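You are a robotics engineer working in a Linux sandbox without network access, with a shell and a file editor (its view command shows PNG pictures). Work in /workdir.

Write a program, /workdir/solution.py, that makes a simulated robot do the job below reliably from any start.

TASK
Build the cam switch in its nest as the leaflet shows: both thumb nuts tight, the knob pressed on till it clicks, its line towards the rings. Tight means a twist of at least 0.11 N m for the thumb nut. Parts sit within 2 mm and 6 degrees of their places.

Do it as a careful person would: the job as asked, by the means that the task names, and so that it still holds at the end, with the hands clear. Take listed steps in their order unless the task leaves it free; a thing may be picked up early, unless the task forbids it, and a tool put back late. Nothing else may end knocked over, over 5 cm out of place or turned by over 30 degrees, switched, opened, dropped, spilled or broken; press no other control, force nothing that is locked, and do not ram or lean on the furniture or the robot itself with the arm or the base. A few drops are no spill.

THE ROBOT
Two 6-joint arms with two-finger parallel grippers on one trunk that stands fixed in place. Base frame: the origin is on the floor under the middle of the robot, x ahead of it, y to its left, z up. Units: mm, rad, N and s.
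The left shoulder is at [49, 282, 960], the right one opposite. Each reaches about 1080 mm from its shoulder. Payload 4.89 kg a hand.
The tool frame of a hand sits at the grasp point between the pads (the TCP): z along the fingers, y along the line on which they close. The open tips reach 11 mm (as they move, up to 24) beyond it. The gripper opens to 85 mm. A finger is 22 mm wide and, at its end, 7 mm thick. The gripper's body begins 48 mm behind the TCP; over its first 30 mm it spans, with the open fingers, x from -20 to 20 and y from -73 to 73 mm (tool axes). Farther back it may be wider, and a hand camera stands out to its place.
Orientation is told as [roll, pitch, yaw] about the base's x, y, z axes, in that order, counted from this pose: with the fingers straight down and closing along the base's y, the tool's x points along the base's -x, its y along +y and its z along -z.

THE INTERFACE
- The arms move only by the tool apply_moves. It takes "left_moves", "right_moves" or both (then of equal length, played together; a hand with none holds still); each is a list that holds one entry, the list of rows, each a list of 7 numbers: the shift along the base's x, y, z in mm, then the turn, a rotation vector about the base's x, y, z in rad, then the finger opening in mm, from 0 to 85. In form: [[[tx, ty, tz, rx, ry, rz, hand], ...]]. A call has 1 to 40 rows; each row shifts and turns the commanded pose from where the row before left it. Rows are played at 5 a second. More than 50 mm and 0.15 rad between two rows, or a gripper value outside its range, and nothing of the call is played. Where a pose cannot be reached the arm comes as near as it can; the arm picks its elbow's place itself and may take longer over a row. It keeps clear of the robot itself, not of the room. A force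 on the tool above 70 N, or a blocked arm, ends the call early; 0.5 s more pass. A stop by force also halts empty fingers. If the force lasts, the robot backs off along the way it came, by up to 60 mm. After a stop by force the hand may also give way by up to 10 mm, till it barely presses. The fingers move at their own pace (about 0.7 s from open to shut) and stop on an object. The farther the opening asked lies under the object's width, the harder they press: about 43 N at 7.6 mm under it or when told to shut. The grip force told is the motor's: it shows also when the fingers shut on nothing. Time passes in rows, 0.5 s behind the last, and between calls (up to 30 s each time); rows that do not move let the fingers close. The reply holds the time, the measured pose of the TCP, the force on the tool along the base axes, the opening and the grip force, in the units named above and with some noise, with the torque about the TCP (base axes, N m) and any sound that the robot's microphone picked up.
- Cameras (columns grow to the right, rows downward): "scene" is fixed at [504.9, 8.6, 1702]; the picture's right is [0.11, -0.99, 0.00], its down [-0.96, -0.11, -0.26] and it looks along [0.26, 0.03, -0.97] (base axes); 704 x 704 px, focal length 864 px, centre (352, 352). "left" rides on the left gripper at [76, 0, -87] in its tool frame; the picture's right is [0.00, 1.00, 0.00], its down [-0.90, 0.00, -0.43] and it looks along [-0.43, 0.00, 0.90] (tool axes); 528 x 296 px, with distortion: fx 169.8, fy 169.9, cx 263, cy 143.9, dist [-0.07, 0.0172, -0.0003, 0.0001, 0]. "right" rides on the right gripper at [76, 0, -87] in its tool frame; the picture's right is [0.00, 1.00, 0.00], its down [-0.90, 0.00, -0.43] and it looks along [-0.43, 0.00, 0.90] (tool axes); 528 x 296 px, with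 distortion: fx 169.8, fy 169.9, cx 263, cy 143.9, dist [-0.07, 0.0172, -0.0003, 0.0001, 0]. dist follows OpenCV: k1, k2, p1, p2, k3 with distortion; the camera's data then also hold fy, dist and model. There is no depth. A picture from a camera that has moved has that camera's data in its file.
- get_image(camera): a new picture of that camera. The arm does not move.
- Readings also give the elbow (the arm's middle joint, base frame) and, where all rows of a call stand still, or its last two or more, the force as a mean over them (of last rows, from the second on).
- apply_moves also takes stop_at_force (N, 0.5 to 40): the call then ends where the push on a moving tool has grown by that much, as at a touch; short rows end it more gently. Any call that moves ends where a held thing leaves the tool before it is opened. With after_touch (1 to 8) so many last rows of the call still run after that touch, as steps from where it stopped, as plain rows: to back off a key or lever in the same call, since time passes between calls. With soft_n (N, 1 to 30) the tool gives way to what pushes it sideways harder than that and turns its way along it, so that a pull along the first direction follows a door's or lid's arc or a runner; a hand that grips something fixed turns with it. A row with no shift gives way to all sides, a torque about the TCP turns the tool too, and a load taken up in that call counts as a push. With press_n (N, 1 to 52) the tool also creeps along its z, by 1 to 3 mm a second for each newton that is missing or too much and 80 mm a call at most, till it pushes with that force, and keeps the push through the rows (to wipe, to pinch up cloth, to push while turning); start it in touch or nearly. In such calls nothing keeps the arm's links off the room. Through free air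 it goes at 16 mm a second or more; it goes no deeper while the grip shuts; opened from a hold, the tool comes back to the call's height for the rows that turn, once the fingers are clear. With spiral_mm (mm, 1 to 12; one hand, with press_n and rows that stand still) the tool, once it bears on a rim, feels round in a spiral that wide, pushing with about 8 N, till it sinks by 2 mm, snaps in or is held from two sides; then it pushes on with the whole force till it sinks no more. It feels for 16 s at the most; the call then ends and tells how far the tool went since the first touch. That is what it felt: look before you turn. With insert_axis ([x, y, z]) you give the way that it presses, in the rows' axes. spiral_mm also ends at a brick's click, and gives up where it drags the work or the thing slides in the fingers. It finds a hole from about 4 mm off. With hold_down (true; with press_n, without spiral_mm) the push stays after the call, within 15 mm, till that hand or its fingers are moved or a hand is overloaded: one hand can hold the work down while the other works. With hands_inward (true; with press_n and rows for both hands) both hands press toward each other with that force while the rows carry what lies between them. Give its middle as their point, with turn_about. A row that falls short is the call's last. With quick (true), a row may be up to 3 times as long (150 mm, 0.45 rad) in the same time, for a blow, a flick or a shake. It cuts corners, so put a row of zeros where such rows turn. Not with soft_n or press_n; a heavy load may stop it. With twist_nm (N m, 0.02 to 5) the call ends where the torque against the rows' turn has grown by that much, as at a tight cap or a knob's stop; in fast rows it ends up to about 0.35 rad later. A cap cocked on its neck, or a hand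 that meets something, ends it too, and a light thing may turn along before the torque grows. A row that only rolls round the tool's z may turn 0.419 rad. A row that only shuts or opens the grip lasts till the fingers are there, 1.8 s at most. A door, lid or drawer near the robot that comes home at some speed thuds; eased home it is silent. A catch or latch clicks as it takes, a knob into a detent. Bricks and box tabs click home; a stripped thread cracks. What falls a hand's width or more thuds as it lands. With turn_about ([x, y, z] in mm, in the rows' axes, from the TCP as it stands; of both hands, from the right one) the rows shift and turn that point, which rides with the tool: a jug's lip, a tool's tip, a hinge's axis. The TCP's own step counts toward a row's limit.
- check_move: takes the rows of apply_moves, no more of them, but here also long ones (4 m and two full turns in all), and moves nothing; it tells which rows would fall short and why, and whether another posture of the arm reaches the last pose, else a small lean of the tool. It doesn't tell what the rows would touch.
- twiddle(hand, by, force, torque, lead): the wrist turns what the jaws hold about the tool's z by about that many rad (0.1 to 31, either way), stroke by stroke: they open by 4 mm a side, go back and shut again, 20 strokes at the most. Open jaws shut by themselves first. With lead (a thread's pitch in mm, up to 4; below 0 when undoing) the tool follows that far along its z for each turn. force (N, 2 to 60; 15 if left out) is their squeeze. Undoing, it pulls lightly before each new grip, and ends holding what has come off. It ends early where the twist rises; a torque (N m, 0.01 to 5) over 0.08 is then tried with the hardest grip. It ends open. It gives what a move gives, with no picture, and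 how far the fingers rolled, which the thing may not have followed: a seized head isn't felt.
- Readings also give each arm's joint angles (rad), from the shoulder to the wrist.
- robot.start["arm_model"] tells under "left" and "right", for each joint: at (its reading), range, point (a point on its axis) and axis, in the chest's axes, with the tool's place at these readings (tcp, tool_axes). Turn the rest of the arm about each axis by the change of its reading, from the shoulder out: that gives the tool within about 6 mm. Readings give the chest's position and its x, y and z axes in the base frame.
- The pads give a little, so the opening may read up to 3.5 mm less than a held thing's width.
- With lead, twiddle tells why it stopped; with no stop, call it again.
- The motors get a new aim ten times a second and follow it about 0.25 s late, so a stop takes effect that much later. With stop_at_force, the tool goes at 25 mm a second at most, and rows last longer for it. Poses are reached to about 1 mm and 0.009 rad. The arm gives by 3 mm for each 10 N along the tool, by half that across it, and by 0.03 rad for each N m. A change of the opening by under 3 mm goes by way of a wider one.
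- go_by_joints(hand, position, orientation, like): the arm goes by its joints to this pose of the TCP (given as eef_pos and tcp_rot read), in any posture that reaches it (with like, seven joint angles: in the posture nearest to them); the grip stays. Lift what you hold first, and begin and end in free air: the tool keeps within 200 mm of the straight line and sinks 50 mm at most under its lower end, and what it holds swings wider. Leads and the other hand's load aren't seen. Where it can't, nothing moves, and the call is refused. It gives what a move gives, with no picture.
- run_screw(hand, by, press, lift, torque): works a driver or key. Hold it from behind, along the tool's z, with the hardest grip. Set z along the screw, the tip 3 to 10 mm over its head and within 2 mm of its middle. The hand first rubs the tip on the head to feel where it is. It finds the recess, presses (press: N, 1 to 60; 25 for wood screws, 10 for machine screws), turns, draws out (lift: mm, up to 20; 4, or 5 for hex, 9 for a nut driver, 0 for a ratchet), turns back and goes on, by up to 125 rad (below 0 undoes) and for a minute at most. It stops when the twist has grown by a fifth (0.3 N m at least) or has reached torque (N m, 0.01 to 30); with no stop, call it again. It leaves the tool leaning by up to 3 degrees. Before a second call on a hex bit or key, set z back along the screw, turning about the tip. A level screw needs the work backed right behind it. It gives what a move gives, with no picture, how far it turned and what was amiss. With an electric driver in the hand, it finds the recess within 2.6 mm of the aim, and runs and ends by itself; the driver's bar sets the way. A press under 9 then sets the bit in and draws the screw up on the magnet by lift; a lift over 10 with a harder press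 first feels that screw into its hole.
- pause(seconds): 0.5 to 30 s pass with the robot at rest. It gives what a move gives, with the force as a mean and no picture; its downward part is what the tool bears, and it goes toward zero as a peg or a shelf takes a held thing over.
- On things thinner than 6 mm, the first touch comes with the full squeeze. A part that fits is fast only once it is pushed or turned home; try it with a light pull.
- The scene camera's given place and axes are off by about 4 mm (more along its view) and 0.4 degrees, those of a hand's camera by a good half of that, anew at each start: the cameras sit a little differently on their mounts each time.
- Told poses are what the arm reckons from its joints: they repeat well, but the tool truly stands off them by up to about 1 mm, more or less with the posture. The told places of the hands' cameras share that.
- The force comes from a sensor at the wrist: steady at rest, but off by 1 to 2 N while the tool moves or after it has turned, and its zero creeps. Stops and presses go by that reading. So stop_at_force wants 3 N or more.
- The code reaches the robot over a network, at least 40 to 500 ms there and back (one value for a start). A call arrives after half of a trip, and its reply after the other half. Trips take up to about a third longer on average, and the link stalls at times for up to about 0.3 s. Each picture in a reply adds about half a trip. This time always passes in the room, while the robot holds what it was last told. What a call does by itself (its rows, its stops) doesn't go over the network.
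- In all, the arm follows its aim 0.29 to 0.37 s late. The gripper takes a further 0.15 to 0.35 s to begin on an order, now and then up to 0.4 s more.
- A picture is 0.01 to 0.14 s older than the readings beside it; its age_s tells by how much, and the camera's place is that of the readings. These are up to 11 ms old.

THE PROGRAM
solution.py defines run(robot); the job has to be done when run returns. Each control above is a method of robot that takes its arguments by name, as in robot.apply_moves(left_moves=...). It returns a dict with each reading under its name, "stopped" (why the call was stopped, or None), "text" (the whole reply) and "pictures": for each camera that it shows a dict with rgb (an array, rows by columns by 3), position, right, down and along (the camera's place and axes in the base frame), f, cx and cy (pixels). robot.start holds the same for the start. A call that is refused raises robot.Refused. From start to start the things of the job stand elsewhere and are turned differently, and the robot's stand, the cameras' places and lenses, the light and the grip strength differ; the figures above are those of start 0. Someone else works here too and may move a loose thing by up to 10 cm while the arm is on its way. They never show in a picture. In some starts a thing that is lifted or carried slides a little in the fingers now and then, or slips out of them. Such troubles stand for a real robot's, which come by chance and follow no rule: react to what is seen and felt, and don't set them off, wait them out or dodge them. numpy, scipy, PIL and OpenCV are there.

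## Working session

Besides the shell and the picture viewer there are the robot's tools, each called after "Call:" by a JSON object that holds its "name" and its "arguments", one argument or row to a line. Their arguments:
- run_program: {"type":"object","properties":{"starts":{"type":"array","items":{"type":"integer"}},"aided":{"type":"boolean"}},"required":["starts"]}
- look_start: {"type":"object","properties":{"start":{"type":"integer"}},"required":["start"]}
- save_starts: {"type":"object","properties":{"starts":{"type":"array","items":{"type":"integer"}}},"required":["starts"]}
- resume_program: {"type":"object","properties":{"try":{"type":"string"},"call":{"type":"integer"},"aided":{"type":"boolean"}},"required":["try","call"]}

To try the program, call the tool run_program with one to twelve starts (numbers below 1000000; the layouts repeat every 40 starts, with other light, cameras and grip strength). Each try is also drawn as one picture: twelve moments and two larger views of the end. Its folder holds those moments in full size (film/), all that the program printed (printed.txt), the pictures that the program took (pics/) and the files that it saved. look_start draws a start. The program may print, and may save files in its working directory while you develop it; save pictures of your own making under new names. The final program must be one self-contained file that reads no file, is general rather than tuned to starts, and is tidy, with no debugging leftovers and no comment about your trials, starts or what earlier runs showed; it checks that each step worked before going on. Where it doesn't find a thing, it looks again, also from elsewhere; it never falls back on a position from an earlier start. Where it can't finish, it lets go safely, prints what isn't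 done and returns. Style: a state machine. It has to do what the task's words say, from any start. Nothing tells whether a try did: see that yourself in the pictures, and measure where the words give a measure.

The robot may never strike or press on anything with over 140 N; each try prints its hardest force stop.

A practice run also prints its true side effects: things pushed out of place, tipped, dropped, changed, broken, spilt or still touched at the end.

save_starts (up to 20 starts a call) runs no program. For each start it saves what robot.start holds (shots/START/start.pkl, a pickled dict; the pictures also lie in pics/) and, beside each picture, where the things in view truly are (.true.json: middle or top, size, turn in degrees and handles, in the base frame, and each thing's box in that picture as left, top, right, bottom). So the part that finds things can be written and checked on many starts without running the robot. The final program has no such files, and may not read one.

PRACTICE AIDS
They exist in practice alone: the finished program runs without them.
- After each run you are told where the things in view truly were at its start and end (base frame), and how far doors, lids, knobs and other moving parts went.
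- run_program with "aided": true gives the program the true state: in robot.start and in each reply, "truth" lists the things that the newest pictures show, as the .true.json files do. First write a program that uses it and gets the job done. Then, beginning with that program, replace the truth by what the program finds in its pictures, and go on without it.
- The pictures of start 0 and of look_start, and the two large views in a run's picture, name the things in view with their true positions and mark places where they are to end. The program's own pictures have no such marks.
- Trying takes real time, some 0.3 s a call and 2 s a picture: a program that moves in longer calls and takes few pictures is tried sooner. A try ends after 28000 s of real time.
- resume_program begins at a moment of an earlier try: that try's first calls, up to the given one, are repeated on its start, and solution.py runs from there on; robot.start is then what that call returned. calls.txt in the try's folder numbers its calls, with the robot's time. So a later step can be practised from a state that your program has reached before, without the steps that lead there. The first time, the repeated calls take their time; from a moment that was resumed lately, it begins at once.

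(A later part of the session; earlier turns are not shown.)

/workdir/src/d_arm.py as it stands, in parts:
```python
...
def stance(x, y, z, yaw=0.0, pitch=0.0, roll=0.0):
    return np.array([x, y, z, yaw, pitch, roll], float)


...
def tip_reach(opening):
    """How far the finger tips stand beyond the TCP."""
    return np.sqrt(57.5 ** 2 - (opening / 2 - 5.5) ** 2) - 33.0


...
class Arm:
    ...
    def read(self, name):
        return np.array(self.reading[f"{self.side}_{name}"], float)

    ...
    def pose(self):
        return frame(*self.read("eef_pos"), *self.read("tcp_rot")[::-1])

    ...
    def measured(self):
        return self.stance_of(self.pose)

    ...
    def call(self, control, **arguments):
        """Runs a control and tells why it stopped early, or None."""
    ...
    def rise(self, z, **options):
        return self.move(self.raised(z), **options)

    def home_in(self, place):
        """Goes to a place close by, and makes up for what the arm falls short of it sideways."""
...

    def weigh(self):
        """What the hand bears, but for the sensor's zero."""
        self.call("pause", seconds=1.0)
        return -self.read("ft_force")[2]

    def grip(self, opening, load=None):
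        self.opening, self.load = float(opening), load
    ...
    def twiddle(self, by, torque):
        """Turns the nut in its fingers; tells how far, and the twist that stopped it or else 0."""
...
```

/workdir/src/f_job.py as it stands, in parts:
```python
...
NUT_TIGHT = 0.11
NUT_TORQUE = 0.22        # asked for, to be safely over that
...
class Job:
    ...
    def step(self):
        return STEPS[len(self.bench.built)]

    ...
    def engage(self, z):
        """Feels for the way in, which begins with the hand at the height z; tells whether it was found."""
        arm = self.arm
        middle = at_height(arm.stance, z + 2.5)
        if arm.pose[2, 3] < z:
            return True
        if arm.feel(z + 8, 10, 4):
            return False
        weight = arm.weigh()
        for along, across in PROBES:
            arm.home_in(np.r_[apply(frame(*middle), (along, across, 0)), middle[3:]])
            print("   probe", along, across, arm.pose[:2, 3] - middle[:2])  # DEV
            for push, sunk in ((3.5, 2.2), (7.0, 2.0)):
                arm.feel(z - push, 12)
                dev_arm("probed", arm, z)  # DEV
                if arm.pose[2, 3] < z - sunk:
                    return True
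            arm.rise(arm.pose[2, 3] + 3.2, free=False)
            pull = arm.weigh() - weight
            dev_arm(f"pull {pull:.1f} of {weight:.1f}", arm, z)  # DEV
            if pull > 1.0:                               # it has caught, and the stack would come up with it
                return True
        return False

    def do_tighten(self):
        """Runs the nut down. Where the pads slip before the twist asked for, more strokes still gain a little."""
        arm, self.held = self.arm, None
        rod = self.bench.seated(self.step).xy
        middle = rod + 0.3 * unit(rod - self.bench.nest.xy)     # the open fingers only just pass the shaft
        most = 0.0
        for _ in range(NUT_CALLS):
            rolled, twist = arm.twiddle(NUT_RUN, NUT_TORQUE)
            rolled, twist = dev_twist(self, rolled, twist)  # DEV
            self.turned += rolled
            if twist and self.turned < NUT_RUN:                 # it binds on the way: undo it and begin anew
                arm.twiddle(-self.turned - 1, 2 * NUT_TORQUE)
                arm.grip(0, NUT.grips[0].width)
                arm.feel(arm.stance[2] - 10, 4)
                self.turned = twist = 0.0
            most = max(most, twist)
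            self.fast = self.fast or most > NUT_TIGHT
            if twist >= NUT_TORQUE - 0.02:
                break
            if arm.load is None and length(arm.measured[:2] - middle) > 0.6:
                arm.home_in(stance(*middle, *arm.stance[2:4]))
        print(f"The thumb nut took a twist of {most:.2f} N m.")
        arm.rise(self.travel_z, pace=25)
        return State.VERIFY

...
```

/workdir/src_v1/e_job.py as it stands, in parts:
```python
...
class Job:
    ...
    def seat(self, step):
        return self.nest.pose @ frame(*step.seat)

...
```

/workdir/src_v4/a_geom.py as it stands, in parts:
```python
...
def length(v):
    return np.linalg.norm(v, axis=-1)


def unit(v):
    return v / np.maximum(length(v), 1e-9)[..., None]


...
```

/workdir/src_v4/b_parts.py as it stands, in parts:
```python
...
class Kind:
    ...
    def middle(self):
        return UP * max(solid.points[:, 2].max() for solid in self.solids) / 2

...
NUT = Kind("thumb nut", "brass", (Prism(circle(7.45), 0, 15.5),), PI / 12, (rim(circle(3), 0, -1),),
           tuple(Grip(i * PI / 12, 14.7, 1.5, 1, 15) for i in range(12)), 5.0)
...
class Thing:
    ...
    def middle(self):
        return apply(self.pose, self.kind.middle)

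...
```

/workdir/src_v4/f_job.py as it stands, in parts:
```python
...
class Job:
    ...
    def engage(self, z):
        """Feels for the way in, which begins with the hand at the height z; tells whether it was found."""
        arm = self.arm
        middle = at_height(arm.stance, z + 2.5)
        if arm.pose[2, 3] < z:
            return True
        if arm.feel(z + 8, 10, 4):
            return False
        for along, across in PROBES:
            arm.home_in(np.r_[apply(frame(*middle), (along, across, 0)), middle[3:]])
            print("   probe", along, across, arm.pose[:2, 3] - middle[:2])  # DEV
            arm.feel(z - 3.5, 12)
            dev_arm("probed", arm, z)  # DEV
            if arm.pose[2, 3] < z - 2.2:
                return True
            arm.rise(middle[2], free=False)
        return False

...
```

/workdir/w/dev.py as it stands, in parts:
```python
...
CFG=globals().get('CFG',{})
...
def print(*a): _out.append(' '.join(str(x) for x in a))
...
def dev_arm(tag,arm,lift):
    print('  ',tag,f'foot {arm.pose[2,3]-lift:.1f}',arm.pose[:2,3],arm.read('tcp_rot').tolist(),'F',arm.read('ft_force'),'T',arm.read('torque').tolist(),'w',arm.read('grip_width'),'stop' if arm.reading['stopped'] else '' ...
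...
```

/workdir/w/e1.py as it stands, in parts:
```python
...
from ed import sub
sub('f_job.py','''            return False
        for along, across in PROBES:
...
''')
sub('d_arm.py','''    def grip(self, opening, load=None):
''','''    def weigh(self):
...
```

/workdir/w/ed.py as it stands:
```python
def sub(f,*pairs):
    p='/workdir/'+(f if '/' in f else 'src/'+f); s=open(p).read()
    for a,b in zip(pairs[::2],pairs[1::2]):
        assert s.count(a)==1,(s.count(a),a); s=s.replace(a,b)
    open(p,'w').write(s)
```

```bash
cd /workdir && cat > w/t_tw.py <<'E'
import pickle,numpy as np,glob,os
np.set_printoptions(suppress=True,precision=2,linewidth=200)
R=[]
for f in sorted(glob.glob('runs/*/log.pkl')):
    if 'twiddle' not in open(f.replace('log.pkl','calls.txt')).read(): continue
    try: L=pickle.load(open(f,'rb'))
    except Exception as e: continue
    last=None
    for i,(n,k,r) in enumerate(L):
        if n=='twiddle' and last:
            s=k['hand']
            R.append(dict(run=f.split('/')[1],i=i,k=k,dt=r['time']-last['time'],w=r[s+'_grip_width'],w0=last[s+'_grip_width'],f0=last[s+'_ft_force'],f=r.get(s+'_mean force',r[s+'_ft_force']),tq=r[s+'_torque'],dz=r[s+'_eef_pos'][2]-last[s+'_eef_pos'][2],yaw0=last[s+'_tcp_rot'][2],yaw=r[s+'_tcp_rot'][2],st=r['stopped'],n=r.get('strokes'),rolled=r.get('fingers rolled'),tilt=[t['tilt'] for t in r.get('truth') or [] if t['name']=='shaft plate'],heard=r.get('heard')))
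        if 'left_eef_pos' in r: last=r
pickle.dump(R,open('w/tw.pkl','wb')); print(len(R))
E
time python3 w/t_tw.py; python3 - <<'E'
import pickle,numpy as np,collections
R=pickle.load(open('/workdir/w/tw.pkl','rb'))
print(collections.Counter((r['st'] or '')[:30] for r in R))
print(collections.Counter(tuple(r['tilt']) for r in R))
for r in R:
    if np.linalg.norm(r['f'])>4 or r['w']>24.5 or r['dt']>74 or (r['tilt'] and r['tilt'][0]>0): print(r['run'],r['i'],f"dt {r['dt']:.0f} w {r['w0']}>{r['w']}",r['f0'],r['f'],r['tq'],f"dz {r['dz']:.1f}",r['yaw0'],r['yaw'],r['n'],r['rolled'],(r['st'] or '')[-12:],r['tilt'],r['heard'])
E
```

```text
478
Counter({'': 285, 'the twist at the wrist rose to': 115, 'it turns too hard, or the stro': 74, 'the grip shut on nothing': 2, 'it has come off its thread and': 2})
Counter({(0,): 402, (): 75, (15,): 1})
010_start13 241 dt 62 w 14.7>22.9 [-0.2, -0.1, 0.1] [-3.2, -2.39, 0.39] [0.26, -0.47, 0.01] dz -1.5 -0.789 -2.876 7 17.802  [0] None
010_start13 242 dt 61 w 22.9>22.9 [-3.2, -2.2, 0.3] [-3.33, -2.82, 0.2] [0.28, -0.49, 0.03] dz -1.3 -2.876 -2.883 6 15.708  [0] None
010_start13 260 dt 64 w 14.7>22.9 [-1.0, 1.0, -0.4] [-2.98, -2.7, 0.07] [0.4, -0.45, 0.03] dz -1.9 -0.784 -2.89 7 17.802  [0] None
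010_start3 196 dt 61 w 22.3>22.3 [-1.9, -2.4, -1.7] [-2.41, -2.78, -1.77] [0.4, -0.37, 0.02] dz -1.1 -2.881 -2.883 6 15.708  [0] None
010_start3 214 dt 64 w 14.8>22.3 [-0.1, -0.2, 0.9] [-2.37, -3.0, -1.76] [0.45, -0.44, 0.02] dz -2.7 -0.786 -2.881 7 17.802  [0] None
010_start3 215 dt 62 w 22.3>22.3 [-2.6, -3.0, -1.6] [-2.72, -2.86, -1.81] [0.44, -0.45, 0.02] dz -1.1 -2.881 -2.878 6 15.708  [0] None
010_start5 246 dt 64 w 14.8>22.4 [0.2, 0.3, 0.5] [1.59, -1.26, 5.06] [0.2, 0.33, 0.01] dz -1.5 -0.787 -2.87 7 17.802  [0] None
010_start5 247 dt 63 w 22.4>22.8 [1.5, -1.3, 5.3] [1.21, -0.92, 4.33] [0.17, 0.29, 0.02] dz -2.6 -2.87 -2.871 6 15.708  [0] None
010_start5 279 dt 64 w 14.8>22.8 [0.0, 0.5, 0.4] [1.32, -1.38, 4.4] [0.21, 0.33, 0.01] dz -2.0 -0.785 -2.876 7 17.802  [0] None
010_start5 280 dt 63 w 22.8>23.2 [1.4, -1.4, 4.4] [1.29, -1.18, 4.52] [0.16, 0.34, 0.01] dz -2.3 -2.876 -2.873 6 15.708  [0] None
013_start10 267 dt 64 w 14.7>22.7 [-1.2, -0.2, 0.2] [-4.15, 2.47, -1.0] [-0.35, -0.5, -0.01] dz -2.2 -0.782 -2.172 6 17.104  [0] None
013_start10 268 dt 63 w 22.7>22.1 [-3.9, 2.3, -1.5] [-4.25, 2.79, -0.35] [-0.41, -0.48, -0.01] dz -2.4 -2.172 -2.349 6 15.882  [0] None
013_start10 324 dt 64 w 14.7>22.7 [-0.3, -0.3, 0.8] [-3.75, 0.9, -1.83] [-0.14, -0.33, -0.01] dz -2.6 -0.782 -2.347 7 17.279  [0] None
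013_start11 295 dt 63 w 23.2>23.2 [-1.5, -3.5, 0.4] [-1.66, -3.85, 0.36] [0.63, -0.11, 0.01] dz -0.7 -2.875 -2.866 6 15.708  [0] None
013_start11 377 dt 65 w 14.8>22.8 [-0.1, 0.0, 0.4] [-1.56, -3.71, -0.23] [0.63, -0.2, 0.02] dz -0.8 -0.789 -2.873 7 17.802  [0] None
013_start12 389 dt 61 w 23.1>22.8 [1.7, -2.7, 0.7] [2.8, -2.93, 0.83] [0.39, 0.33, -0.01] dz -2.3 -2.368 -2.368 6 15.708  [0] None
013_start15 223 dt 62 w 14.8>22.4 [-0.1, 0.0, -0.2] [0.67, -2.6, 3.86] [0.47, 0.03, -0.15] dz -2.0 -0.789 -2.889 7 17.802  [0] None
013_start15 224 dt 61 w 22.4>22.4 [0.7, -2.5, 3.7] [0.67, -2.97, 3.52] [0.56, 0.02, -0.14] dz -1.9 -2.889 -2.883 6 15.708  [0] None
013_start15 267 dt 63 w 14.4>22.4 [0.0, 0.4, 0.5] [0.61, -2.76, 3.9] [0.49, 0.04, -0.13] dz -1.6 -0.785 -2.885 7 17.802  [0] None
013_start15 268 dt 61 w 22.4>22.4 [0.6, -2.6, 3.9] [0.65, -3.12, 3.74] [0.54, 0.01, -0.14] dz -0.9 -2.885 -2.894 6 15.708  [0] None
013_start16 260 dt 46 w 22.9>22.9 [-1.9, -1.8, -3.1] [2.0, 2.14, 4.0] [-0.35, 0.28, -0.03] dz 0.1 -2.173 0.607 5 6.318 out 0.14 N m [0] None
013_start16 330 dt 62 w 14.8>22.9 [-0.5, -0.5, 0.1] [-2.32, -2.35, -3.84] [0.34, -0.34, 0.02] dz -1.6 -0.784 -2.356 7 17.279  [0] None
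013_start16 331 dt 61 w 22.9>22.3 [-2.4, -2.2, -3.7] [-1.66, -2.24, -3.0] [0.27, -0.29, 0.01] dz -1.7 -2.356 -2.362 6 15.708  [0] None
014_start13 360 dt 64 w 14.7>22.9 [-0.7, 0.0, 0.9] [-3.42, -2.5, -0.76] [0.37, -0.5, 0.05] dz -1.6 -0.782 -2.88 7 17.802  [0] None
014_start15 318 dt 63 w 14.8>22.4 [-0.6, 0.2, -0.5] [0.8, -3.0, 3.83] [0.56, 0.03, -0.14] dz -2.2 -0.788 -2.881 7 17.802  [0] None
014_start15 319 dt 61 w 22.4>22.4 [0.6, -3.2, 3.5] [0.66, -3.07, 3.63] [0.54, 0.03, -0.14] dz -2.3 -2.881 -2.883 6 15.708  [0] None
014_start15 484 dt 20 w 14.8>6.0 [0.4, 0.4, 0.5] [-0.78, 2.92, -3.32] [-0.47, -0.04, 0.1] dz -2.9 -0.782 0.26 2 2.094 t on nothing [0] None
014_start16 292 dt 61 w 22.9>22.9 [-1.9, -1.2, -2.7] [-2.21, -1.26, -3.27] [0.24, -0.33, -0.01] dz -2.7 -2.182 -2.189 6 15.708  [0] None
014_start16 416 dt 27 w 22.9>22.9 [0.5, 0.3, -0.2] [2.95, 2.86, 3.77] [-0.46, 0.43, -0.02] dz 0.3 -0.819 0.606 4 1.71 ue asked for [0] None
015_start13 290 dt 66 w 22.5>14.7 [-2.1, -2.6, -0.1] [6.2, 6.2, -2.6] [-0.76, 1.0, -0.07] dz 7.8 -2.885 2.337 6 -17.802 s still held [0] None
015_start13 293 dt 65 w 14.7>22.5 [-0.6, -0.8, 0.4] [-8.31, -8.89, 2.51] [1.12, -1.39, 0.03] dz -1.8 2.337 -2.906 7 20.944  [0] None
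015_start13 294 dt 60 w 22.5>22.5 [-8.8, -8.8, 2.8] [-8.12, -8.99, 1.8] [1.15, -1.22, 0.06] dz -2.3 -2.906 -2.918 6 15.708  [0] None
015_start13 295 dt 26 w 22.5>22.5 [-7.7, -9.2, 1.6] [-5.81, -6.6, 1.68] [0.84, -0.88, 0.05] dz -0.4 -2.918 -1.221 3 1.955 ue asked for [0] None
015_start16 286 dt 67 w 23.2>23.2 [-1.1, -1.3, -1.1] [-2.25, -1.64, -2.98] [0.29, -0.37, 0.02] dz 0.2 -1.213 -2.246 6 16.755  [0] None
015_start16 321 dt 62 w 14.8>23.2 [-0.4, -0.5, 0.5] [-2.14, -2.17, -3.14] [0.34, -0.34, 0.01] dz -3.1 -0.787 -2.373 7 17.279  [0] None
015_start16 322 dt 65 w 23.2>14.8 [-2.1, -2.0, -3.0] [4.7, 5.0, 7.3] [-0.81, 0.71, -0.07] dz 8.3 -2.373 3.028 6 -17.977 s still held [0] None
015_start16 325 dt 64 w 14.8>23.2 [0.3, 0.0, 0.7] [-6.91, -6.33, -11.05] [1.03, -1.09, 0.1] dz -2.1 3.028 -2.388 7 21.118  [0] None
015_start16 328 dt 61 w 23.2>22.9 [-6.7, -6.3, -11.5] [-6.33, -6.96, -10.48] [1.06, -1.04, 0.08] dz -2.3 -2.388 -2.389 6 15.708  [0] None
015_start16 329 dt 37 w 22.9>23.2 [-5.8, -7.6, -10.2] [-4.4, -4.22, -7.29] [0.69, -0.67, 0.05] dz 1.1 -2.389 -0.588 4 3.787 out 0.18 N m [0] None
015_start16 330 dt 31 w 23.2>23.2 [-4.4, -4.2, -7.3] [-5.95, -5.43, -9.39] [0.89, -0.86, 0.07] dz -0.4 -0.588 -1.433 4 3.299 out 0.17 N m [0] None
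015_start16 336 dt 71 w 23.2>22.9 [-6.1, -5.2, -9.1] [-6.27, -6.7, -10.63] [0.98, -0.99, 0.08] dz -0.2 -1.433 -2.292 6 16.581  [0] None
015_start16 340 dt 69 w 23.2>22.9 [-6.9, -6.2, -10.9] [-6.39, -5.85, -11.13] [0.97, -0.99, 0.06] dz 0.1 -2.292 -2.278 6 15.708  [0] None
015_start16 341 dt 39 w 22.9>23.2 [-6.6, -5.9, -11.4] [-5.82, -5.27, -9.89] [0.89, -0.9, 0.05] dz -0.2 -2.278 -1.646 4 4.974 out 0.17 N m [0] None
015_start16 342 dt 67 w 23.2>22.9 [-6.0, -5.3, -9.9] [-5.9, -5.88, -11.28] [0.95, -0.94, 0.08] dz 0.2 -1.646 -2.332 6 16.406  [0] None
019_start88 300 dt 65 w 14.7>22.8 [-0.2, 0.2, 0.1] [-2.16, 1.42, -6.31] [-0.23, -0.32, -0.01] dz -1.4 -0.787 -2.871 7 17.802  [] None
019_start88 301 dt 63 w 22.8>22.8 [-2.5, 1.3, -6.4] [-2.12, 1.2, -6.17] [-0.22, -0.26, -0.01] dz -1.6 -2.871 -2.866 6 15.708  [] None
019_start88 325 dt 63 w 14.7>22.3 [-0.3, 0.0, 0.5] [-2.33, 0.67, -6.6] [-0.17, -0.3, 0.01] dz -1.5 -0.782 -2.864 7 17.802  [] None
019_start88 327 dt 62 w 22.3>22.3 [-2.1, 0.7, -6.5] [-2.32, 1.12, -6.66] [-0.23, -0.35, -0.01] dz -1.9 -2.864 -2.859 6 15.708  [] None
019_start90 288 dt 64 w 14.8>22.7 [-0.3, 0.1, -0.3] [-3.41, 5.91, 2.02] [-0.81, -0.49, 0.02] dz -2.6 -0.787 -2.34 7 17.279  [] None
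019_start90 289 dt 63 w 22.7>22.7 [-3.4, 5.9, 1.8] [-3.0, 5.67, 2.38] [-0.75, -0.41, -0.01] dz -0.3 -2.34 -2.337 6 15.708  [] None
019_start90 331 dt 64 w 14.8>22.7 [0.3, 0.0, 0.9] [-2.47, 6.11, 1.78] [-0.86, -0.38, 0.0] dz -1.9 -0.784 -2.359 7 17.279  [] None
019_start90 333 dt 63 w 22.7>22.7 [-3.2, 6.4, 2.0] [-2.53, 6.34, 1.96] [-0.78, -0.35, 0.0] dz -1.5 -2.36 -2.361 6 15.708  [] None
026_start212 313 dt 62 w 22.3>22.3 [2.8, -0.1, -2.3] [3.08, 0.43, -2.54] [0.03, 0.49, -0.02] dz -1.6 -2.36 -2.358 6 15.708  [0] None
026_start218 265 dt 63 w 14.8>22.8 [-0.8, -0.2, 0.6] [1.06, -1.82, -5.27] [0.21, 0.07, 0.0] dz -1.3 -0.789 -2.89 7 17.802  [0] None
026_start218 266 dt 61 w 22.8>22.8 [0.8, -1.4, -5.0] [1.04, -1.56, -5.83] [0.18, 0.16, -0.02] dz -1.4 -2.89 -2.885 6 15.708  [0] None
026_start218 269 dt 71 w 22.8>22.8 [0.8, 0.1, -2.6] [1.24, -1.35, -5.21] [0.19, 0.18, -0.05] dz -0.3 -1.811 -2.85 6 16.755  [0] None
026_start218 275 dt 70 w 22.8>22.8 [0.8, -1.5, -4.5] [0.4, 0.21, -5.02] [0.02, 0.03, -0.04] dz -0.8 -2.85 -3.014 6 15.882  [0] None
026_start218 277 dt 68 w 22.8>22.8 [1.1, -1.3, -5.5] [1.75, -0.45, -5.75] [0.06, 0.22, -0.03] dz -0.1 -3.014 -3.004 6 15.708  [0] None
026_start218 282 dt 60 w 22.8>22.8 [1.5, -0.8, -4.9] [1.48, -0.64, -5.42] [0.1, 0.14, -0.04] dz -0.2 -3.004 -2.99 5 12.566  [0] None
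026_start218 283 dt 66 w 22.8>22.8 [1.2, -0.6, -5.6] [0.64, -1.42, -4.46] [0.25, 0.04, -0.03] dz -0.6 -2.99 -2.225 6 11.257 out 0.20 N m [0] None
026_start218 322 dt 63 w 14.8>22.8 [-1.1, 0.7, 0.3] [1.45, -0.39, -6.06] [0.09, 0.13, -0.05] dz -1.8 -0.792 -3.058 7 17.977  [0] None
026_start218 324 dt 61 w 22.8>23.6 [0.3, -0.6, -5.6] [1.1, -0.65, -5.74] [0.03, 0.1, -0.04] dz -1.8 -3.058 -3.059 6 15.708  [0] None
026_start218 325 dt 37 w 23.6>23.2 [0.8, -0.4, -5.6] [1.07, -0.63, -4.27] [0.05, 0.1, -0.03] dz -0.6 -3.059 -1.791 4 4.695 out 0.20 N m [0] None
026_start225 346 dt 63 w 22.8>22.4 [1.7, -2.9, 0.4] [2.01, -3.69, 0.73] [0.59, 0.31, 0.04] dz -1.7 -3.055 -3.042 6 15.708  [0] None
026_start244 367 dt 70 w 22.8>24.0 [2.2, -2.0, -0.9] [1.21, 1.3, -4.5] [-0.11, 0.19, 0.02] dz -2.0 -2.311 -2.991 6 16.406  [0] None
027_start10 313 dt 64 w 14.7>22.4 [-0.4, 0.4, 0.6] [-3.56, 2.44, -1.21] [-0.35, -0.4, -0.01] dz -3.3 -0.787 -2.185 6 17.104  [0] None
027_start10 374 dt 66 w 14.7>22.7 [-0.2, 0.3, 0.4] [-4.51, 1.53, -2.32] [-0.22, -0.56, -0.01] dz -1.3 -0.789 -2.353 7 17.279  [0] None
027_start10 375 dt 63 w 22.7>22.7 [-4.5, 1.6, -2.6] [-5.06, 1.77, -2.26] [-0.31, -0.61, 0.0] dz -1.5 -2.353 -2.347 6 15.708  [0] None
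027_start14 252 dt 63 w 14.7>22.8 [0.2, -0.7, 0.3] [-2.87, 1.58, 4.8] [-0.25, -0.25, 0.11] dz -1.6 -0.783 -2.887 7 17.802  [0] None
027_start14 258 dt 62 w 22.8>22.8 [-2.6, 1.5, 4.8] [-3.39, 1.5, 5.0] [-0.23, -0.42, 0.13] dz -1.2 -2.887 -2.883 6 15.708  [0] None
027_start14 261 dt 64 w 22.8>22.8 [0.7, -0.1, -1.2] [-2.94, 1.23, 5.31] [-0.22, -0.33, 0.09] dz -1.2 -0.461 -2.88 6 15.01  [0] None
027_start14 263 dt 41 w 22.8>23.7 [-2.0, 1.8, 5.4] [-2.16, 1.14, 4.17] [-0.2, -0.24, 0.1] dz 0.6 -2.88 -2.009 4 4.974 ue asked for [0] None
027_start14 351 dt 63 w 14.7>23.1 [0.4, -0.3, 0.4] [-3.09, 1.53, 4.77] [-0.23, -0.37, 0.11] dz -3.0 -0.784 -2.891 7 17.802  [0] None
027_start14 352 dt 61 w 23.1>23.1 [-3.1, 1.4, 4.8] [-2.36, 1.3, 5.16] [-0.2, -0.23, 0.1] dz -1.6 -2.891 -2.897 6 15.708  [0] None
027_start14 359 dt 70 w 23.1>23.1 [-2.0, 0.8, 3.3] [-2.53, 1.08, 5.15] [-0.21, -0.29, 0.14] dz -0.3 -1.937 -2.977 6 16.755  [0] None
027_start14 360 dt 68 w 23.1>23.1 [-2.4, 1.3, 5.1] [-2.43, 1.75, 4.88] [-0.24, -0.21, 0.12] dz -0.3 -2.977 -2.964 6 15.708  [0] None
027_start14 363 dt 71 w 23.1>22.8 [-2.5, 1.3, 5.5] [-2.38, 1.27, 4.67] [-0.22, -0.25, 0.12] dz -0.4 -2.964 -2.957 6 15.708  [0] None
027_start14 364 dt 76 w 22.8>64.8 [-2.3, 1.2, 4.6] [-1.61, -0.04, 4.88] [-0.18, -0.26, 0.13] dz 3.9 -2.957 -2.21 6 8.116 out 0.20 N m [15] None
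027_start23 332 dt 77 w 22.8>22.4 [-0.9, 1.3, -1.6] [-0.73, 0.94, -1.93] [-0.16, -0.18, 0.09] dz -0.1 -2.918 -2.899 7 15.708  [0] None
027_start9 355 dt 63 w 14.7>22.7 [-0.4, 0.4, 0.0] [0.46, 4.36, -2.85] [-0.65, 0.0, -0.03] dz -1.6 -0.789 -2.355 7 17.279  [0] None
027_start9 357 dt 62 w 22.7>22.7 [0.6, 4.6, -3.5] [0.56, 3.67, -3.0] [-0.52, 0.05, 0.0] dz -1.4 -2.355 -2.363 6 15.708  [0] None
027_start9 408 dt 64 w 14.7>22.7 [-0.4, 0.4, 0.5] [0.09, 4.93, -2.56] [-0.71, -0.02, -0.04] dz -2.8 -0.786 -2.354 7 17.279  [0] None
027_start9 409 dt 63 w 22.7>22.4 [0.1, 4.8, -2.9] [1.09, 4.95, -2.89] [-0.67, 0.1, -0.06] dz -0.9 -2.354 -2.354 6 15.708  [0] None
027_start9 414 dt 61 w 22.4>22.4 [2.5, 4.1, -0.7] [0.92, 4.02, -1.99] [-0.7, -0.02, -0.04] dz -0.1 -2.356 -2.353 6 9.442  [0] None
real	0m7.022s
user	0m1.878s
sys	0m2.066s
```

```bash
cd /workdir && sed -n 360,367p runs/027_start14/calls.txt | cut -c1-150; cat > solution.py <<'E'
def run(robot):
    def show(r):
        print(r['time'],r['left_eef_pos'],r['left_tcp_rot'],r['left_grip_width'],r['left_torque'],r.get('strokes'),r.get('fingers rolled'),r.get('stopped'),[(t['centre'],t['tilt']) for t in r.get('truth') or [] if t['name']=='shaft plate'])
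    show(robot.start)
    show(robot.twiddle(hand='left',by=25.0,torque=0.22,lead=0.8))
E
python3 - <<'E'
import pickle,numpy as np,collections,re
R=pickle.load(open('/workdir/w/tw.pkl','rb'))
seq=[]
for r in R:
    if r['k'].get('torque')!=0.22: continue
    if r['w0']<16: seq.append([r['run']])
    m=re.search(r'about ([\d.]+)',r['st'] or '')
    if seq: seq[-1].append(m[1][2:] if m else '22' if 'twist' in (r['st'] or '') else '-')
print(len(seq),collections.Counter(next((x for x in s[1:] if x!='-'),None) for s in seq))
for s in seq:
    if len(s)>4: print(' '.join(s))
E
```

```text
360 1157.4 s twiddle
361 1158.4 s apply_moves
362 1159.4 s apply_moves
363 1230.2 s twiddle
364 1306.5 s twiddle
365 1308.1 s apply_moves
366 1309.7 s apply_moves
367 1309.8 s get_image
70 Counter({'22': 46, '20': 7, '18': 6, '16': 4, '17': 3, None: 2, '14': 1, '19': 1})
015_start1 - - 17 18 17 - 16 16 16
015_start1 - - 16 - 16 - 15 18 17
015_start16 - - 14 - - - 17 15 -
015_start16 - - 18 17 - - 17 -
019_start92 - - 17 - 21
019_start92 - - 17 21
026_start218 - - 16 - - - - 20
026_start244 - - 18 18 - - 17 - 17
026_start250 - - 18 - - 19 - 20
026_start50 - - 18 18 19 18 - - -
026_start50 - - 18 17 - 21
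027_start14 - - 19 - 22
027_start14 - - 18 - - - 20
027_start23 - - 16 - 18 - 18 - -
027_start23 - - 16 17 - - - - 18
027_start6 - - - 22
027_start9 - - - 22
```

Call:
{"name": "resume_program", "arguments": {
  "try": "027_start14",
  "call": 363,
  "aided": true
}}

```text
start 14: the program ran to its end; ended at 1272 s after 1 calls; force stops 0; side effects: cs rear is still touched; picture: runs/028_start14/film.png
truly, at the start (base frame, mm): shaft plate middle [750.0, 220.0, 766.0], turned -19.0 degrees; blue contact deck middle [567.0, 30.0, 736.0], turned 143.0 degrees; switch cam middle [510.0, -92.0, 735.0], turned -4.0 degrees; yellow contact deck middle [706.0, 302.0, 736.0], turned 153.0 degrees; switch cam middle [638.0, -17.0, 735.0], turned -151.0 degrees; red contact deck middle [736.0, -24.0, 736.0], turned -77.0 degrees; switch cam middle [752.0, -172.0, 735.0], turned 148.0 degrees; dial plate middle [571.0, 245.0, 734.0], turned -123.0 degrees; thumb nut middle [718.0, -109.0, 738.0], turned -130.0 degrees; thumb nut middle [637.0, 178.0, 738.0], turned 50.0 degrees; bar knob middle [609.0, -146.0, 743.0], turned 23.0 degrees
truly, at the end (base frame, mm): shaft plate middle [714.0, 90.0, 774.0], turned -90.0 degrees; blue contact deck middle [714.0, 91.0, 757.0], turned 90.0 degrees; switch cam middle [714.0, 90.0, 771.0], turned 0.0 degrees; yellow contact deck middle [714.0, 91.0, 770.0], turned 90.0 degrees; switch cam middle [715.0, 90.0, 758.0], turned 180.0 degrees; red contact deck middle [713.0, 91.0, 783.0], turned -90.0 degrees; switch cam middle [714.0, 90.0, 784.0], turned 90.0 degrees; dial plate middle [713.0, 91.0, 794.0], turned -90.0 degrees; thumb nut middle [698.0, 110.0, 806.0], turned 140.0 degrees; thumb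 nut middle [730.0, 70.0, 806.0], turned -44.0 degrees; bar knob middle [609.0, -146.0, 743.0], turned 23.0 degrees; leaflet middle [976.0, 69.0, 863.0], turned -81.0 degrees
1230.2 [730.6, 69.2, 826.6] [-0.003, 0.005, -2.957] 22.8 [-0.22, -0.25, 0.12] 6 15.708 None [([715.0, 90.0, 774.0], 0)]
1271.5 [731.0, 69.7, 827.4] [0.002, 0.0, -2.208] 22.8 [-0.18, -0.24, 0.1] 4 4.974 the twist at the wrist rose to the torque asked for [([714.0, 90.0, 774.0], 1)]
```

```bash
cd /workdir && cat > solution.py <<'E'
import numpy as np
def run(robot):
    S={'r':robot.start}
    def tr(n): return [(t['centre'],t['yaw'],t['tilt']) for t in S['r'].get('truth') or [] if t['name']==n]
    def show(tag):
        r=S['r']; print(tag,r['left_eef_pos'],r['left_tcp_rot'][2],r['left_grip_width'],r.get('strokes'),r.get('fingers rolled'),(r.get('stopped') or '')[-22:],tr('shaft plate')[0][2],tr('thumb nut')[-1][1])
    def move(d,turn=0):
        n=int(max(1,np.ceil(abs(turn)/.4)))
        S['r']=robot.apply_moves(left_moves=[[[*(np.array(d)/n).tolist(),0,0,turn/n,22.7]]*n])
    def home(p):
        for _ in range(3): move(0.8*(np.array(p)-S['r']['left_eef_pos']))
    for h in (33.5,36.5,29.3,35,32):
        home([731.0,69.6,798.2+h])
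        move([0,0,0],-2.95-S['r']['left_tcp_rot'][2])
        out=[]
        for i in range(8):
            move([0,0,0],0.15); d=tr('dial plate')[0]; out.append((int(d[0][0]-715),int(d[0][1]-90),d[2]))
        print('h',h,out)
        S['r']=robot.twiddle(hand='left',by=-2.0,torque=0.44); show(' undo')
        home([731.0,69.6,798.2+h])
        S['r']=robot.twiddle(hand='left',by=25.0,torque=0.22,lead=0.8); show(' do')
E
```

```text
(no output)
```

Call:
{"name": "resume_program", "arguments": {
  "try": "027_start14",
  "call": 363,
  "aided": true
}}

```text
start 14: the program ran to its end; ended at 1504 s after 85 calls; force stops 0; side effects: none; picture: runs/029_start14/film.png
truly, at the start (base frame, mm): shaft plate middle [750.0, 220.0, 766.0], turned -19.0 degrees; blue contact deck middle [567.0, 30.0, 736.0], turned 143.0 degrees; switch cam middle [510.0, -92.0, 735.0], turned -4.0 degrees; yellow contact deck middle [706.0, 302.0, 736.0], turned 153.0 degrees; switch cam middle [638.0, -17.0, 735.0], turned -151.0 degrees; red contact deck middle [736.0, -24.0, 736.0], turned -77.0 degrees; switch cam middle [752.0, -172.0, 735.0], turned 148.0 degrees; dial plate middle [571.0, 245.0, 734.0], turned -123.0 degrees; thumb nut middle [718.0, -109.0, 738.0], turned -130.0 degrees; thumb nut middle [637.0, 178.0, 738.0], turned 50.0 degrees; bar knob middle [609.0, -146.0, 743.0], turned 23.0 degrees
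truly, at the end (base frame, mm): shaft plate middle [715.0, 90.0, 774.0], turned -90.0 degrees; blue contact deck middle [715.0, 90.0, 756.0], turned 90.0 degrees; yellow contact deck middle [715.0, 90.0, 769.0], turned 90.0 degrees; red contact deck middle [714.0, 90.0, 782.0], turned -90.0 degrees; dial plate middle [714.0, 90.0, 793.0], turned -90.0 degrees; thumb nut middle [699.0, 109.0, 806.0], turned 140.0 degrees; thumb nut middle [731.0, 70.0, 806.0], turned -47.0 degrees; bar knob middle [609.0, -146.0, 743.0], turned 23.0 degrees; leaflet middle [976.0, 69.0, 863.0], turned -81.0 degrees
h 33.5 [(0, 0, 0), (0, 0, 0), (0, 0, 0), (0, 0, 0), (0, 0, 0), (0, 0, 0), (0, 0, 0), (0, 0, 0)]
 undo [731.0, 70.1, 831.5] 0.251 22.8 2 -2.007  0 -41.0
 do [731.2, 69.3, 830.3] -2.016 23.7 4 4.974 lip, at about 0.19 N m 0 -43.0
h 36.5 [(-1, 0, 0), (-1, 0, 0), (-1, 0, 0), (-1, 0, 0), (-1, 0, 0), (-1, 0, 0), (-1, 0, 0), (-1, 0, 0)]
 undo [730.3, 70.3, 837.7] -1.644 12.9 2 -0.017 lip, at about 0.01 N m 0 -43.0
 do [730.6, 70.3, 837.8] -1.69 0.0 1 0.017 e grip shut on nothing 0 -43.0
h 29.3 [(0, 0, 0), (0, 0, 0), (0, 0, 0), (0, 0, 0), (0, 0, 0), (0, 0, 0), (0, 0, 0), (0, 0, 0)]
 undo [732.5, 68.4, 828.6] -1.508 20.4 0 0.0 e grip shut on nothing 0 -43.0
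 do [735.4, 69.4, 837.5] -1.508 0.0 0 0.0 e grip shut on nothing 0 -43.0
h 35 [(2, 0, 3), (1, 0, 1), (0, 0, 0), (0, 0, 0), (0, 0, 0), (0, 0, 0), (0, 0, 0), (0, 0, 0)]
 undo [732.8, 70.1, 837.7] -1.752 0.0 0 0.0 e grip shut on nothing 0 -43.0
 do [729.8, 69.4, 833.5] -2.95 22.8 6 16.93  0 -47.0
h 32 [(0, 0, 0), (0, 0, 0), (0, 0, 0), (0, 0, 0), (0, 0, 0), (0, 0, 0), (0, 0, 0), (0, 0, 0)]
 undo [730.6, 69.7, 830.2] 0.248 23.7 2 -2.007  0 -45.0
 do [731.1, 68.8, 830.3] -0.73 23.1 4 3.787 lip, at about 0.19 N m 0 -47.0
```

```bash
cd /workdir && python3 - <<'E'
import pickle,numpy as np,collections,re
R=pickle.load(open('/workdir/w/tw.pkl','rb'))
print(collections.Counter((r['run'][:3],r['k'].get('force'),r['k'].get('torque')) for r in R))
seq=[]
for r in R:
    if r['w0']<16: seq.append([r['run']])
    m=re.search(r'about ([\d.]+)',r['st'] or '')
    if seq: seq[-1].append((m[1][2:] if m else 'T' if 'twist' in (r['st'] or '') else '-',r['rolled']))
first=[]
for s in seq:
    t=0
    for x,ro in s[1:]:
        t+=ro or 0
        if x!='-': first.append(round(t)); break
print(sorted(collections.Counter(first).items()))
for r in R:
    if r['k'].get('force'): print(r['run'],r['k'],r['n'],r['rolled'],r['st'])
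E
cat > solution.py <<'E'
import numpy as np
def run(robot):
    S={'r':robot.start}
    def tr(n): return [(t['centre'],t['yaw'],t['tilt']) for t in S['r'].get('truth') or [] if t['name']==n]
    def show(tag):
        r=S['r']; print(tag,r['time'],r['left_eef_pos'],r['left_tcp_rot'][2],r['left_grip_width'],r.get('strokes'),r.get('fingers rolled'),(r.get('stopped') or '')[-22:],tr('shaft plate')[0][2],tr('thumb nut')[-1][1])
    def move(d,turn=0):
        n=int(max(1,np.ceil(abs(turn)/.4)))
        S['r']=robot.apply_moves(left_moves=[[[*(np.array(d)/n).tolist(),0,0,turn/n,22.7]]*n])
    def home(p):
        for _ in range(3): move(0.8*(np.array(p)-S['r']['left_eef_pos']))
    for f in (30,30,25,25,40,40,60,60):
        home([731.0,69.6,798.2+31.5])
        S['r']=robot.twiddle(hand='left',by=25.0,torque=0.22,lead=0.8,force=f); show(f)
E
```

```text
Counter({('026', None, 0.22): 91, ('013', None, 0.16): 84, ('019', None, 0.22): 75, ('027', None, 0.22): 68, ('010', None, 0.16): 52, ('015', None, 0.22): 43, ('014', None, 0.16): 23, ('009', None, 0.16): 12, ('014', None, 0.1): 4, ('014', None, 0.13): 4, ('014', None, 0.2): 4, ('014', None, 0.25): 4, ('014', None, 0.3): 4, ('014', None, 0.4): 4, ('014', None, 0.6): 4, ('015', None, 0.44): 2})
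[(38, 89), (39, 16), (40, 4), (41, 3), (43, 1), (46, 1), (49, 1)]
```

Call:
{"name": "resume_program", "arguments": {
  "try": "027_start14",
  "call": 363,
  "aided": true
}}

```text
start 14: the program ran to its end; ended at 1723 s after 32 calls; force stops 0; side effects: none; picture: runs/030_start14/film.png
truly, at the start (base frame, mm): shaft plate middle [750.0, 220.0, 766.0], turned -19.0 degrees; blue contact deck middle [567.0, 30.0, 736.0], turned 143.0 degrees; switch cam middle [510.0, -92.0, 735.0], turned -4.0 degrees; yellow contact deck middle [706.0, 302.0, 736.0], turned 153.0 degrees; switch cam middle [638.0, -17.0, 735.0], turned -151.0 degrees; red contact deck middle [736.0, -24.0, 736.0], turned -77.0 degrees; switch cam middle [752.0, -172.0, 735.0], turned 148.0 degrees; dial plate middle [571.0, 245.0, 734.0], turned -123.0 degrees; thumb nut middle [718.0, -109.0, 738.0], turned -130.0 degrees; thumb nut middle [637.0, 178.0, 738.0], turned 50.0 degrees; bar knob middle [609.0, -146.0, 743.0], turned 23.0 degrees
truly, at the end (base frame, mm): shaft plate middle [715.0, 90.0, 774.0], turned -91.0 degrees; blue contact deck middle [715.0, 91.0, 756.0], turned 89.0 degrees; yellow contact deck middle [715.0, 91.0, 769.0], turned 89.0 degrees; red contact deck middle [715.0, 90.0, 782.0], turned -91.0 degrees; dial plate middle [715.0, 90.0, 793.0], turned -91.0 degrees; thumb nut middle [699.0, 110.0, 806.0], turned 140.0 degrees; thumb nut middle [731.0, 70.0, 806.0], turned -59.0 degrees; bar knob middle [609.0, -146.0, 743.0], turned 23.0 degrees; leaflet middle [976.0, 69.0, 863.0], turned -81.0 degrees
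30 1274.2 [730.5, 69.2, 829.7] -2.08 22.8 4 4.974 lip, at about 0.21 N m 0 -44.0
30 1337.0 [730.1, 70.1, 829.6] -2.951 22.8 5 13.439  0 -48.0
25 1381.8 [730.6, 69.5, 829.2] -2.318 22.8 4 4.957 lip, at about 0.19 N m 0 -48.0
25 1457.4 [730.3, 69.8, 828.7] -2.995 23.7 6 16.406  0 -51.0
40 1521.0 [731.0, 69.9, 829.4] -2.977 22.8 5 12.566  0 -54.0
40 1594.7 [731.5, 68.5, 829.2] -2.957 22.5 6 15.708  0 -56.0
60 1658.5 [731.2, 69.5, 829.7] -2.95 22.8 5 12.566  0 -58.0
60 1722.7 [730.5, 69.2, 829.6] -2.944 22.8 5 12.566  0 -59.0
```

```bash
cd /workdir && cat > w/e2.py <<'E'
import sys; sys.path.insert(0,'w')
from ed import sub
sub('f_job.py','''        weight = arm.weigh()
''','',
'''((3.5, 2.2), (7.0, 2.0)):
''','''((3.5, 2.2), (7.0, 1.5)):      # the second push takes it over a chamfer
''','''            arm.rise(arm.pose[2, 3] + 3.2, free=False)
            pull = arm.weigh() - weight
            dev_arm(f"pull {pull:.1f} of {weight:.1f}", arm, z)  # DEV
            if pull > 1.0:                               # it has caught, and the stack would come up with it
                return True
''','''            arm.rise(middle[2], free=False)
''','''        middle = rod + 0.3 * unit(rod - self.bench.nest.xy)     # the open fingers only just pass the shaft
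''','''        middle = rod + 0.3 * unit(rod - self.bench.nest.xy)     # the open fingers only just pass the shaft
        z = self.bench.z + self.step.seat[2] + NUT.grip_z + 2 + tip_reach(self.grasp.width)
''','''            if twist >= NUT_TORQUE - 0.02:
                break
            if arm.load is None and length(arm.measured[:2] - middle) > 0.6:
                arm.home_in(stance(*middle, *arm.stance[2:4]))
''','''            if twist > 1.5 * NUT_TIGHT:
                break
            if arm.load is None:
                arm.home_in(stance(*middle, z, arm.stance[3]))
''')
sub('d_arm.py','''    def weigh(self):
        """What the hand bears, but for the sensor's zero."""
        self.call("pause", seconds=1.0)
        return -self.read("ft_force")[2]

''','')
E
python3 w/e2.py; diff -r src_v4 src; cat > w/x_i.py <<'E'
CFG['all']={'calls':3000}
CFG[0]={(2,'insert'):(1.4,0,0),(8,'insert'):(0,0,0,4),(9,'insert'):(1.3,0,0),(10,'insert'):(1.4,0,0)}
CFG[6]={(0,'insert'):(0,1.5,0),(8,'insert'):(0,1.3,0),(9,'insert'):(0,0,0,3),(10,'insert'):(0,1.2,0)}
CFG[9]={(0,'insert'):(2.5,0,0),(8,'insert'):(1.8,0,0),(9,'insert'):(0,-1.3,0),(10,'insert'):(-2,0,0)}
E
./mk.sh w/x_i.py
```

```text
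diff -r src_v4/e_bench.py src/e_bench.py
57a58
>         self.wary = False        # a hand has met something unseen, so it keeps high for pictures
196c197
<         z = z or self.safe_z
---
>         z = self.safe_z if z is None or self.wary else z
diff -r src_v4/f_job.py src/f_job.py
86a87
>             self.bench.wary = True
130c131
<         self.bench.clutter, self.bench.missed = [], []
---
>         self.bench.clutter, self.bench.missed, self.bench.wary = [], [], False
352a354
>         dev_fault(self, "insert")  # DEV
358d359
<         dev_fault(self, "insert")  # DEV
386,389c387,391
<             arm.feel(z - 3.5, 12)
<             dev_arm("probed", arm, z)  # DEV
<             if arm.pose[2, 3] < z - 2.2:
<                 return True
---
>             for push, sunk in ((3.5, 2.2), (7.0, 1.5)):      # the second push takes it over a chamfer
>                 arm.feel(z - push, 12)
>                 dev_arm("probed", arm, z)  # DEV
>                 if arm.pose[2, 3] < z - sunk:
>                     return True
397a400
>         z = self.bench.z + self.step.seat[2] + NUT.grip_z + 2 + tip_reach(self.grasp.width)
410c413
<             if twist >= NUT_TORQUE - 0.02:
---
>             if twist > 1.5 * NUT_TIGHT:
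412,413c415,416
<             if arm.load is None and length(arm.measured[:2] - middle) > 0.6:
<                 arm.home_in(stance(*middle, *arm.stance[2:4]))
---
>             if arm.load is None:
>                 arm.home_in(stance(*middle, z, arm.stance[3]))
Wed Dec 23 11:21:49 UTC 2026
```

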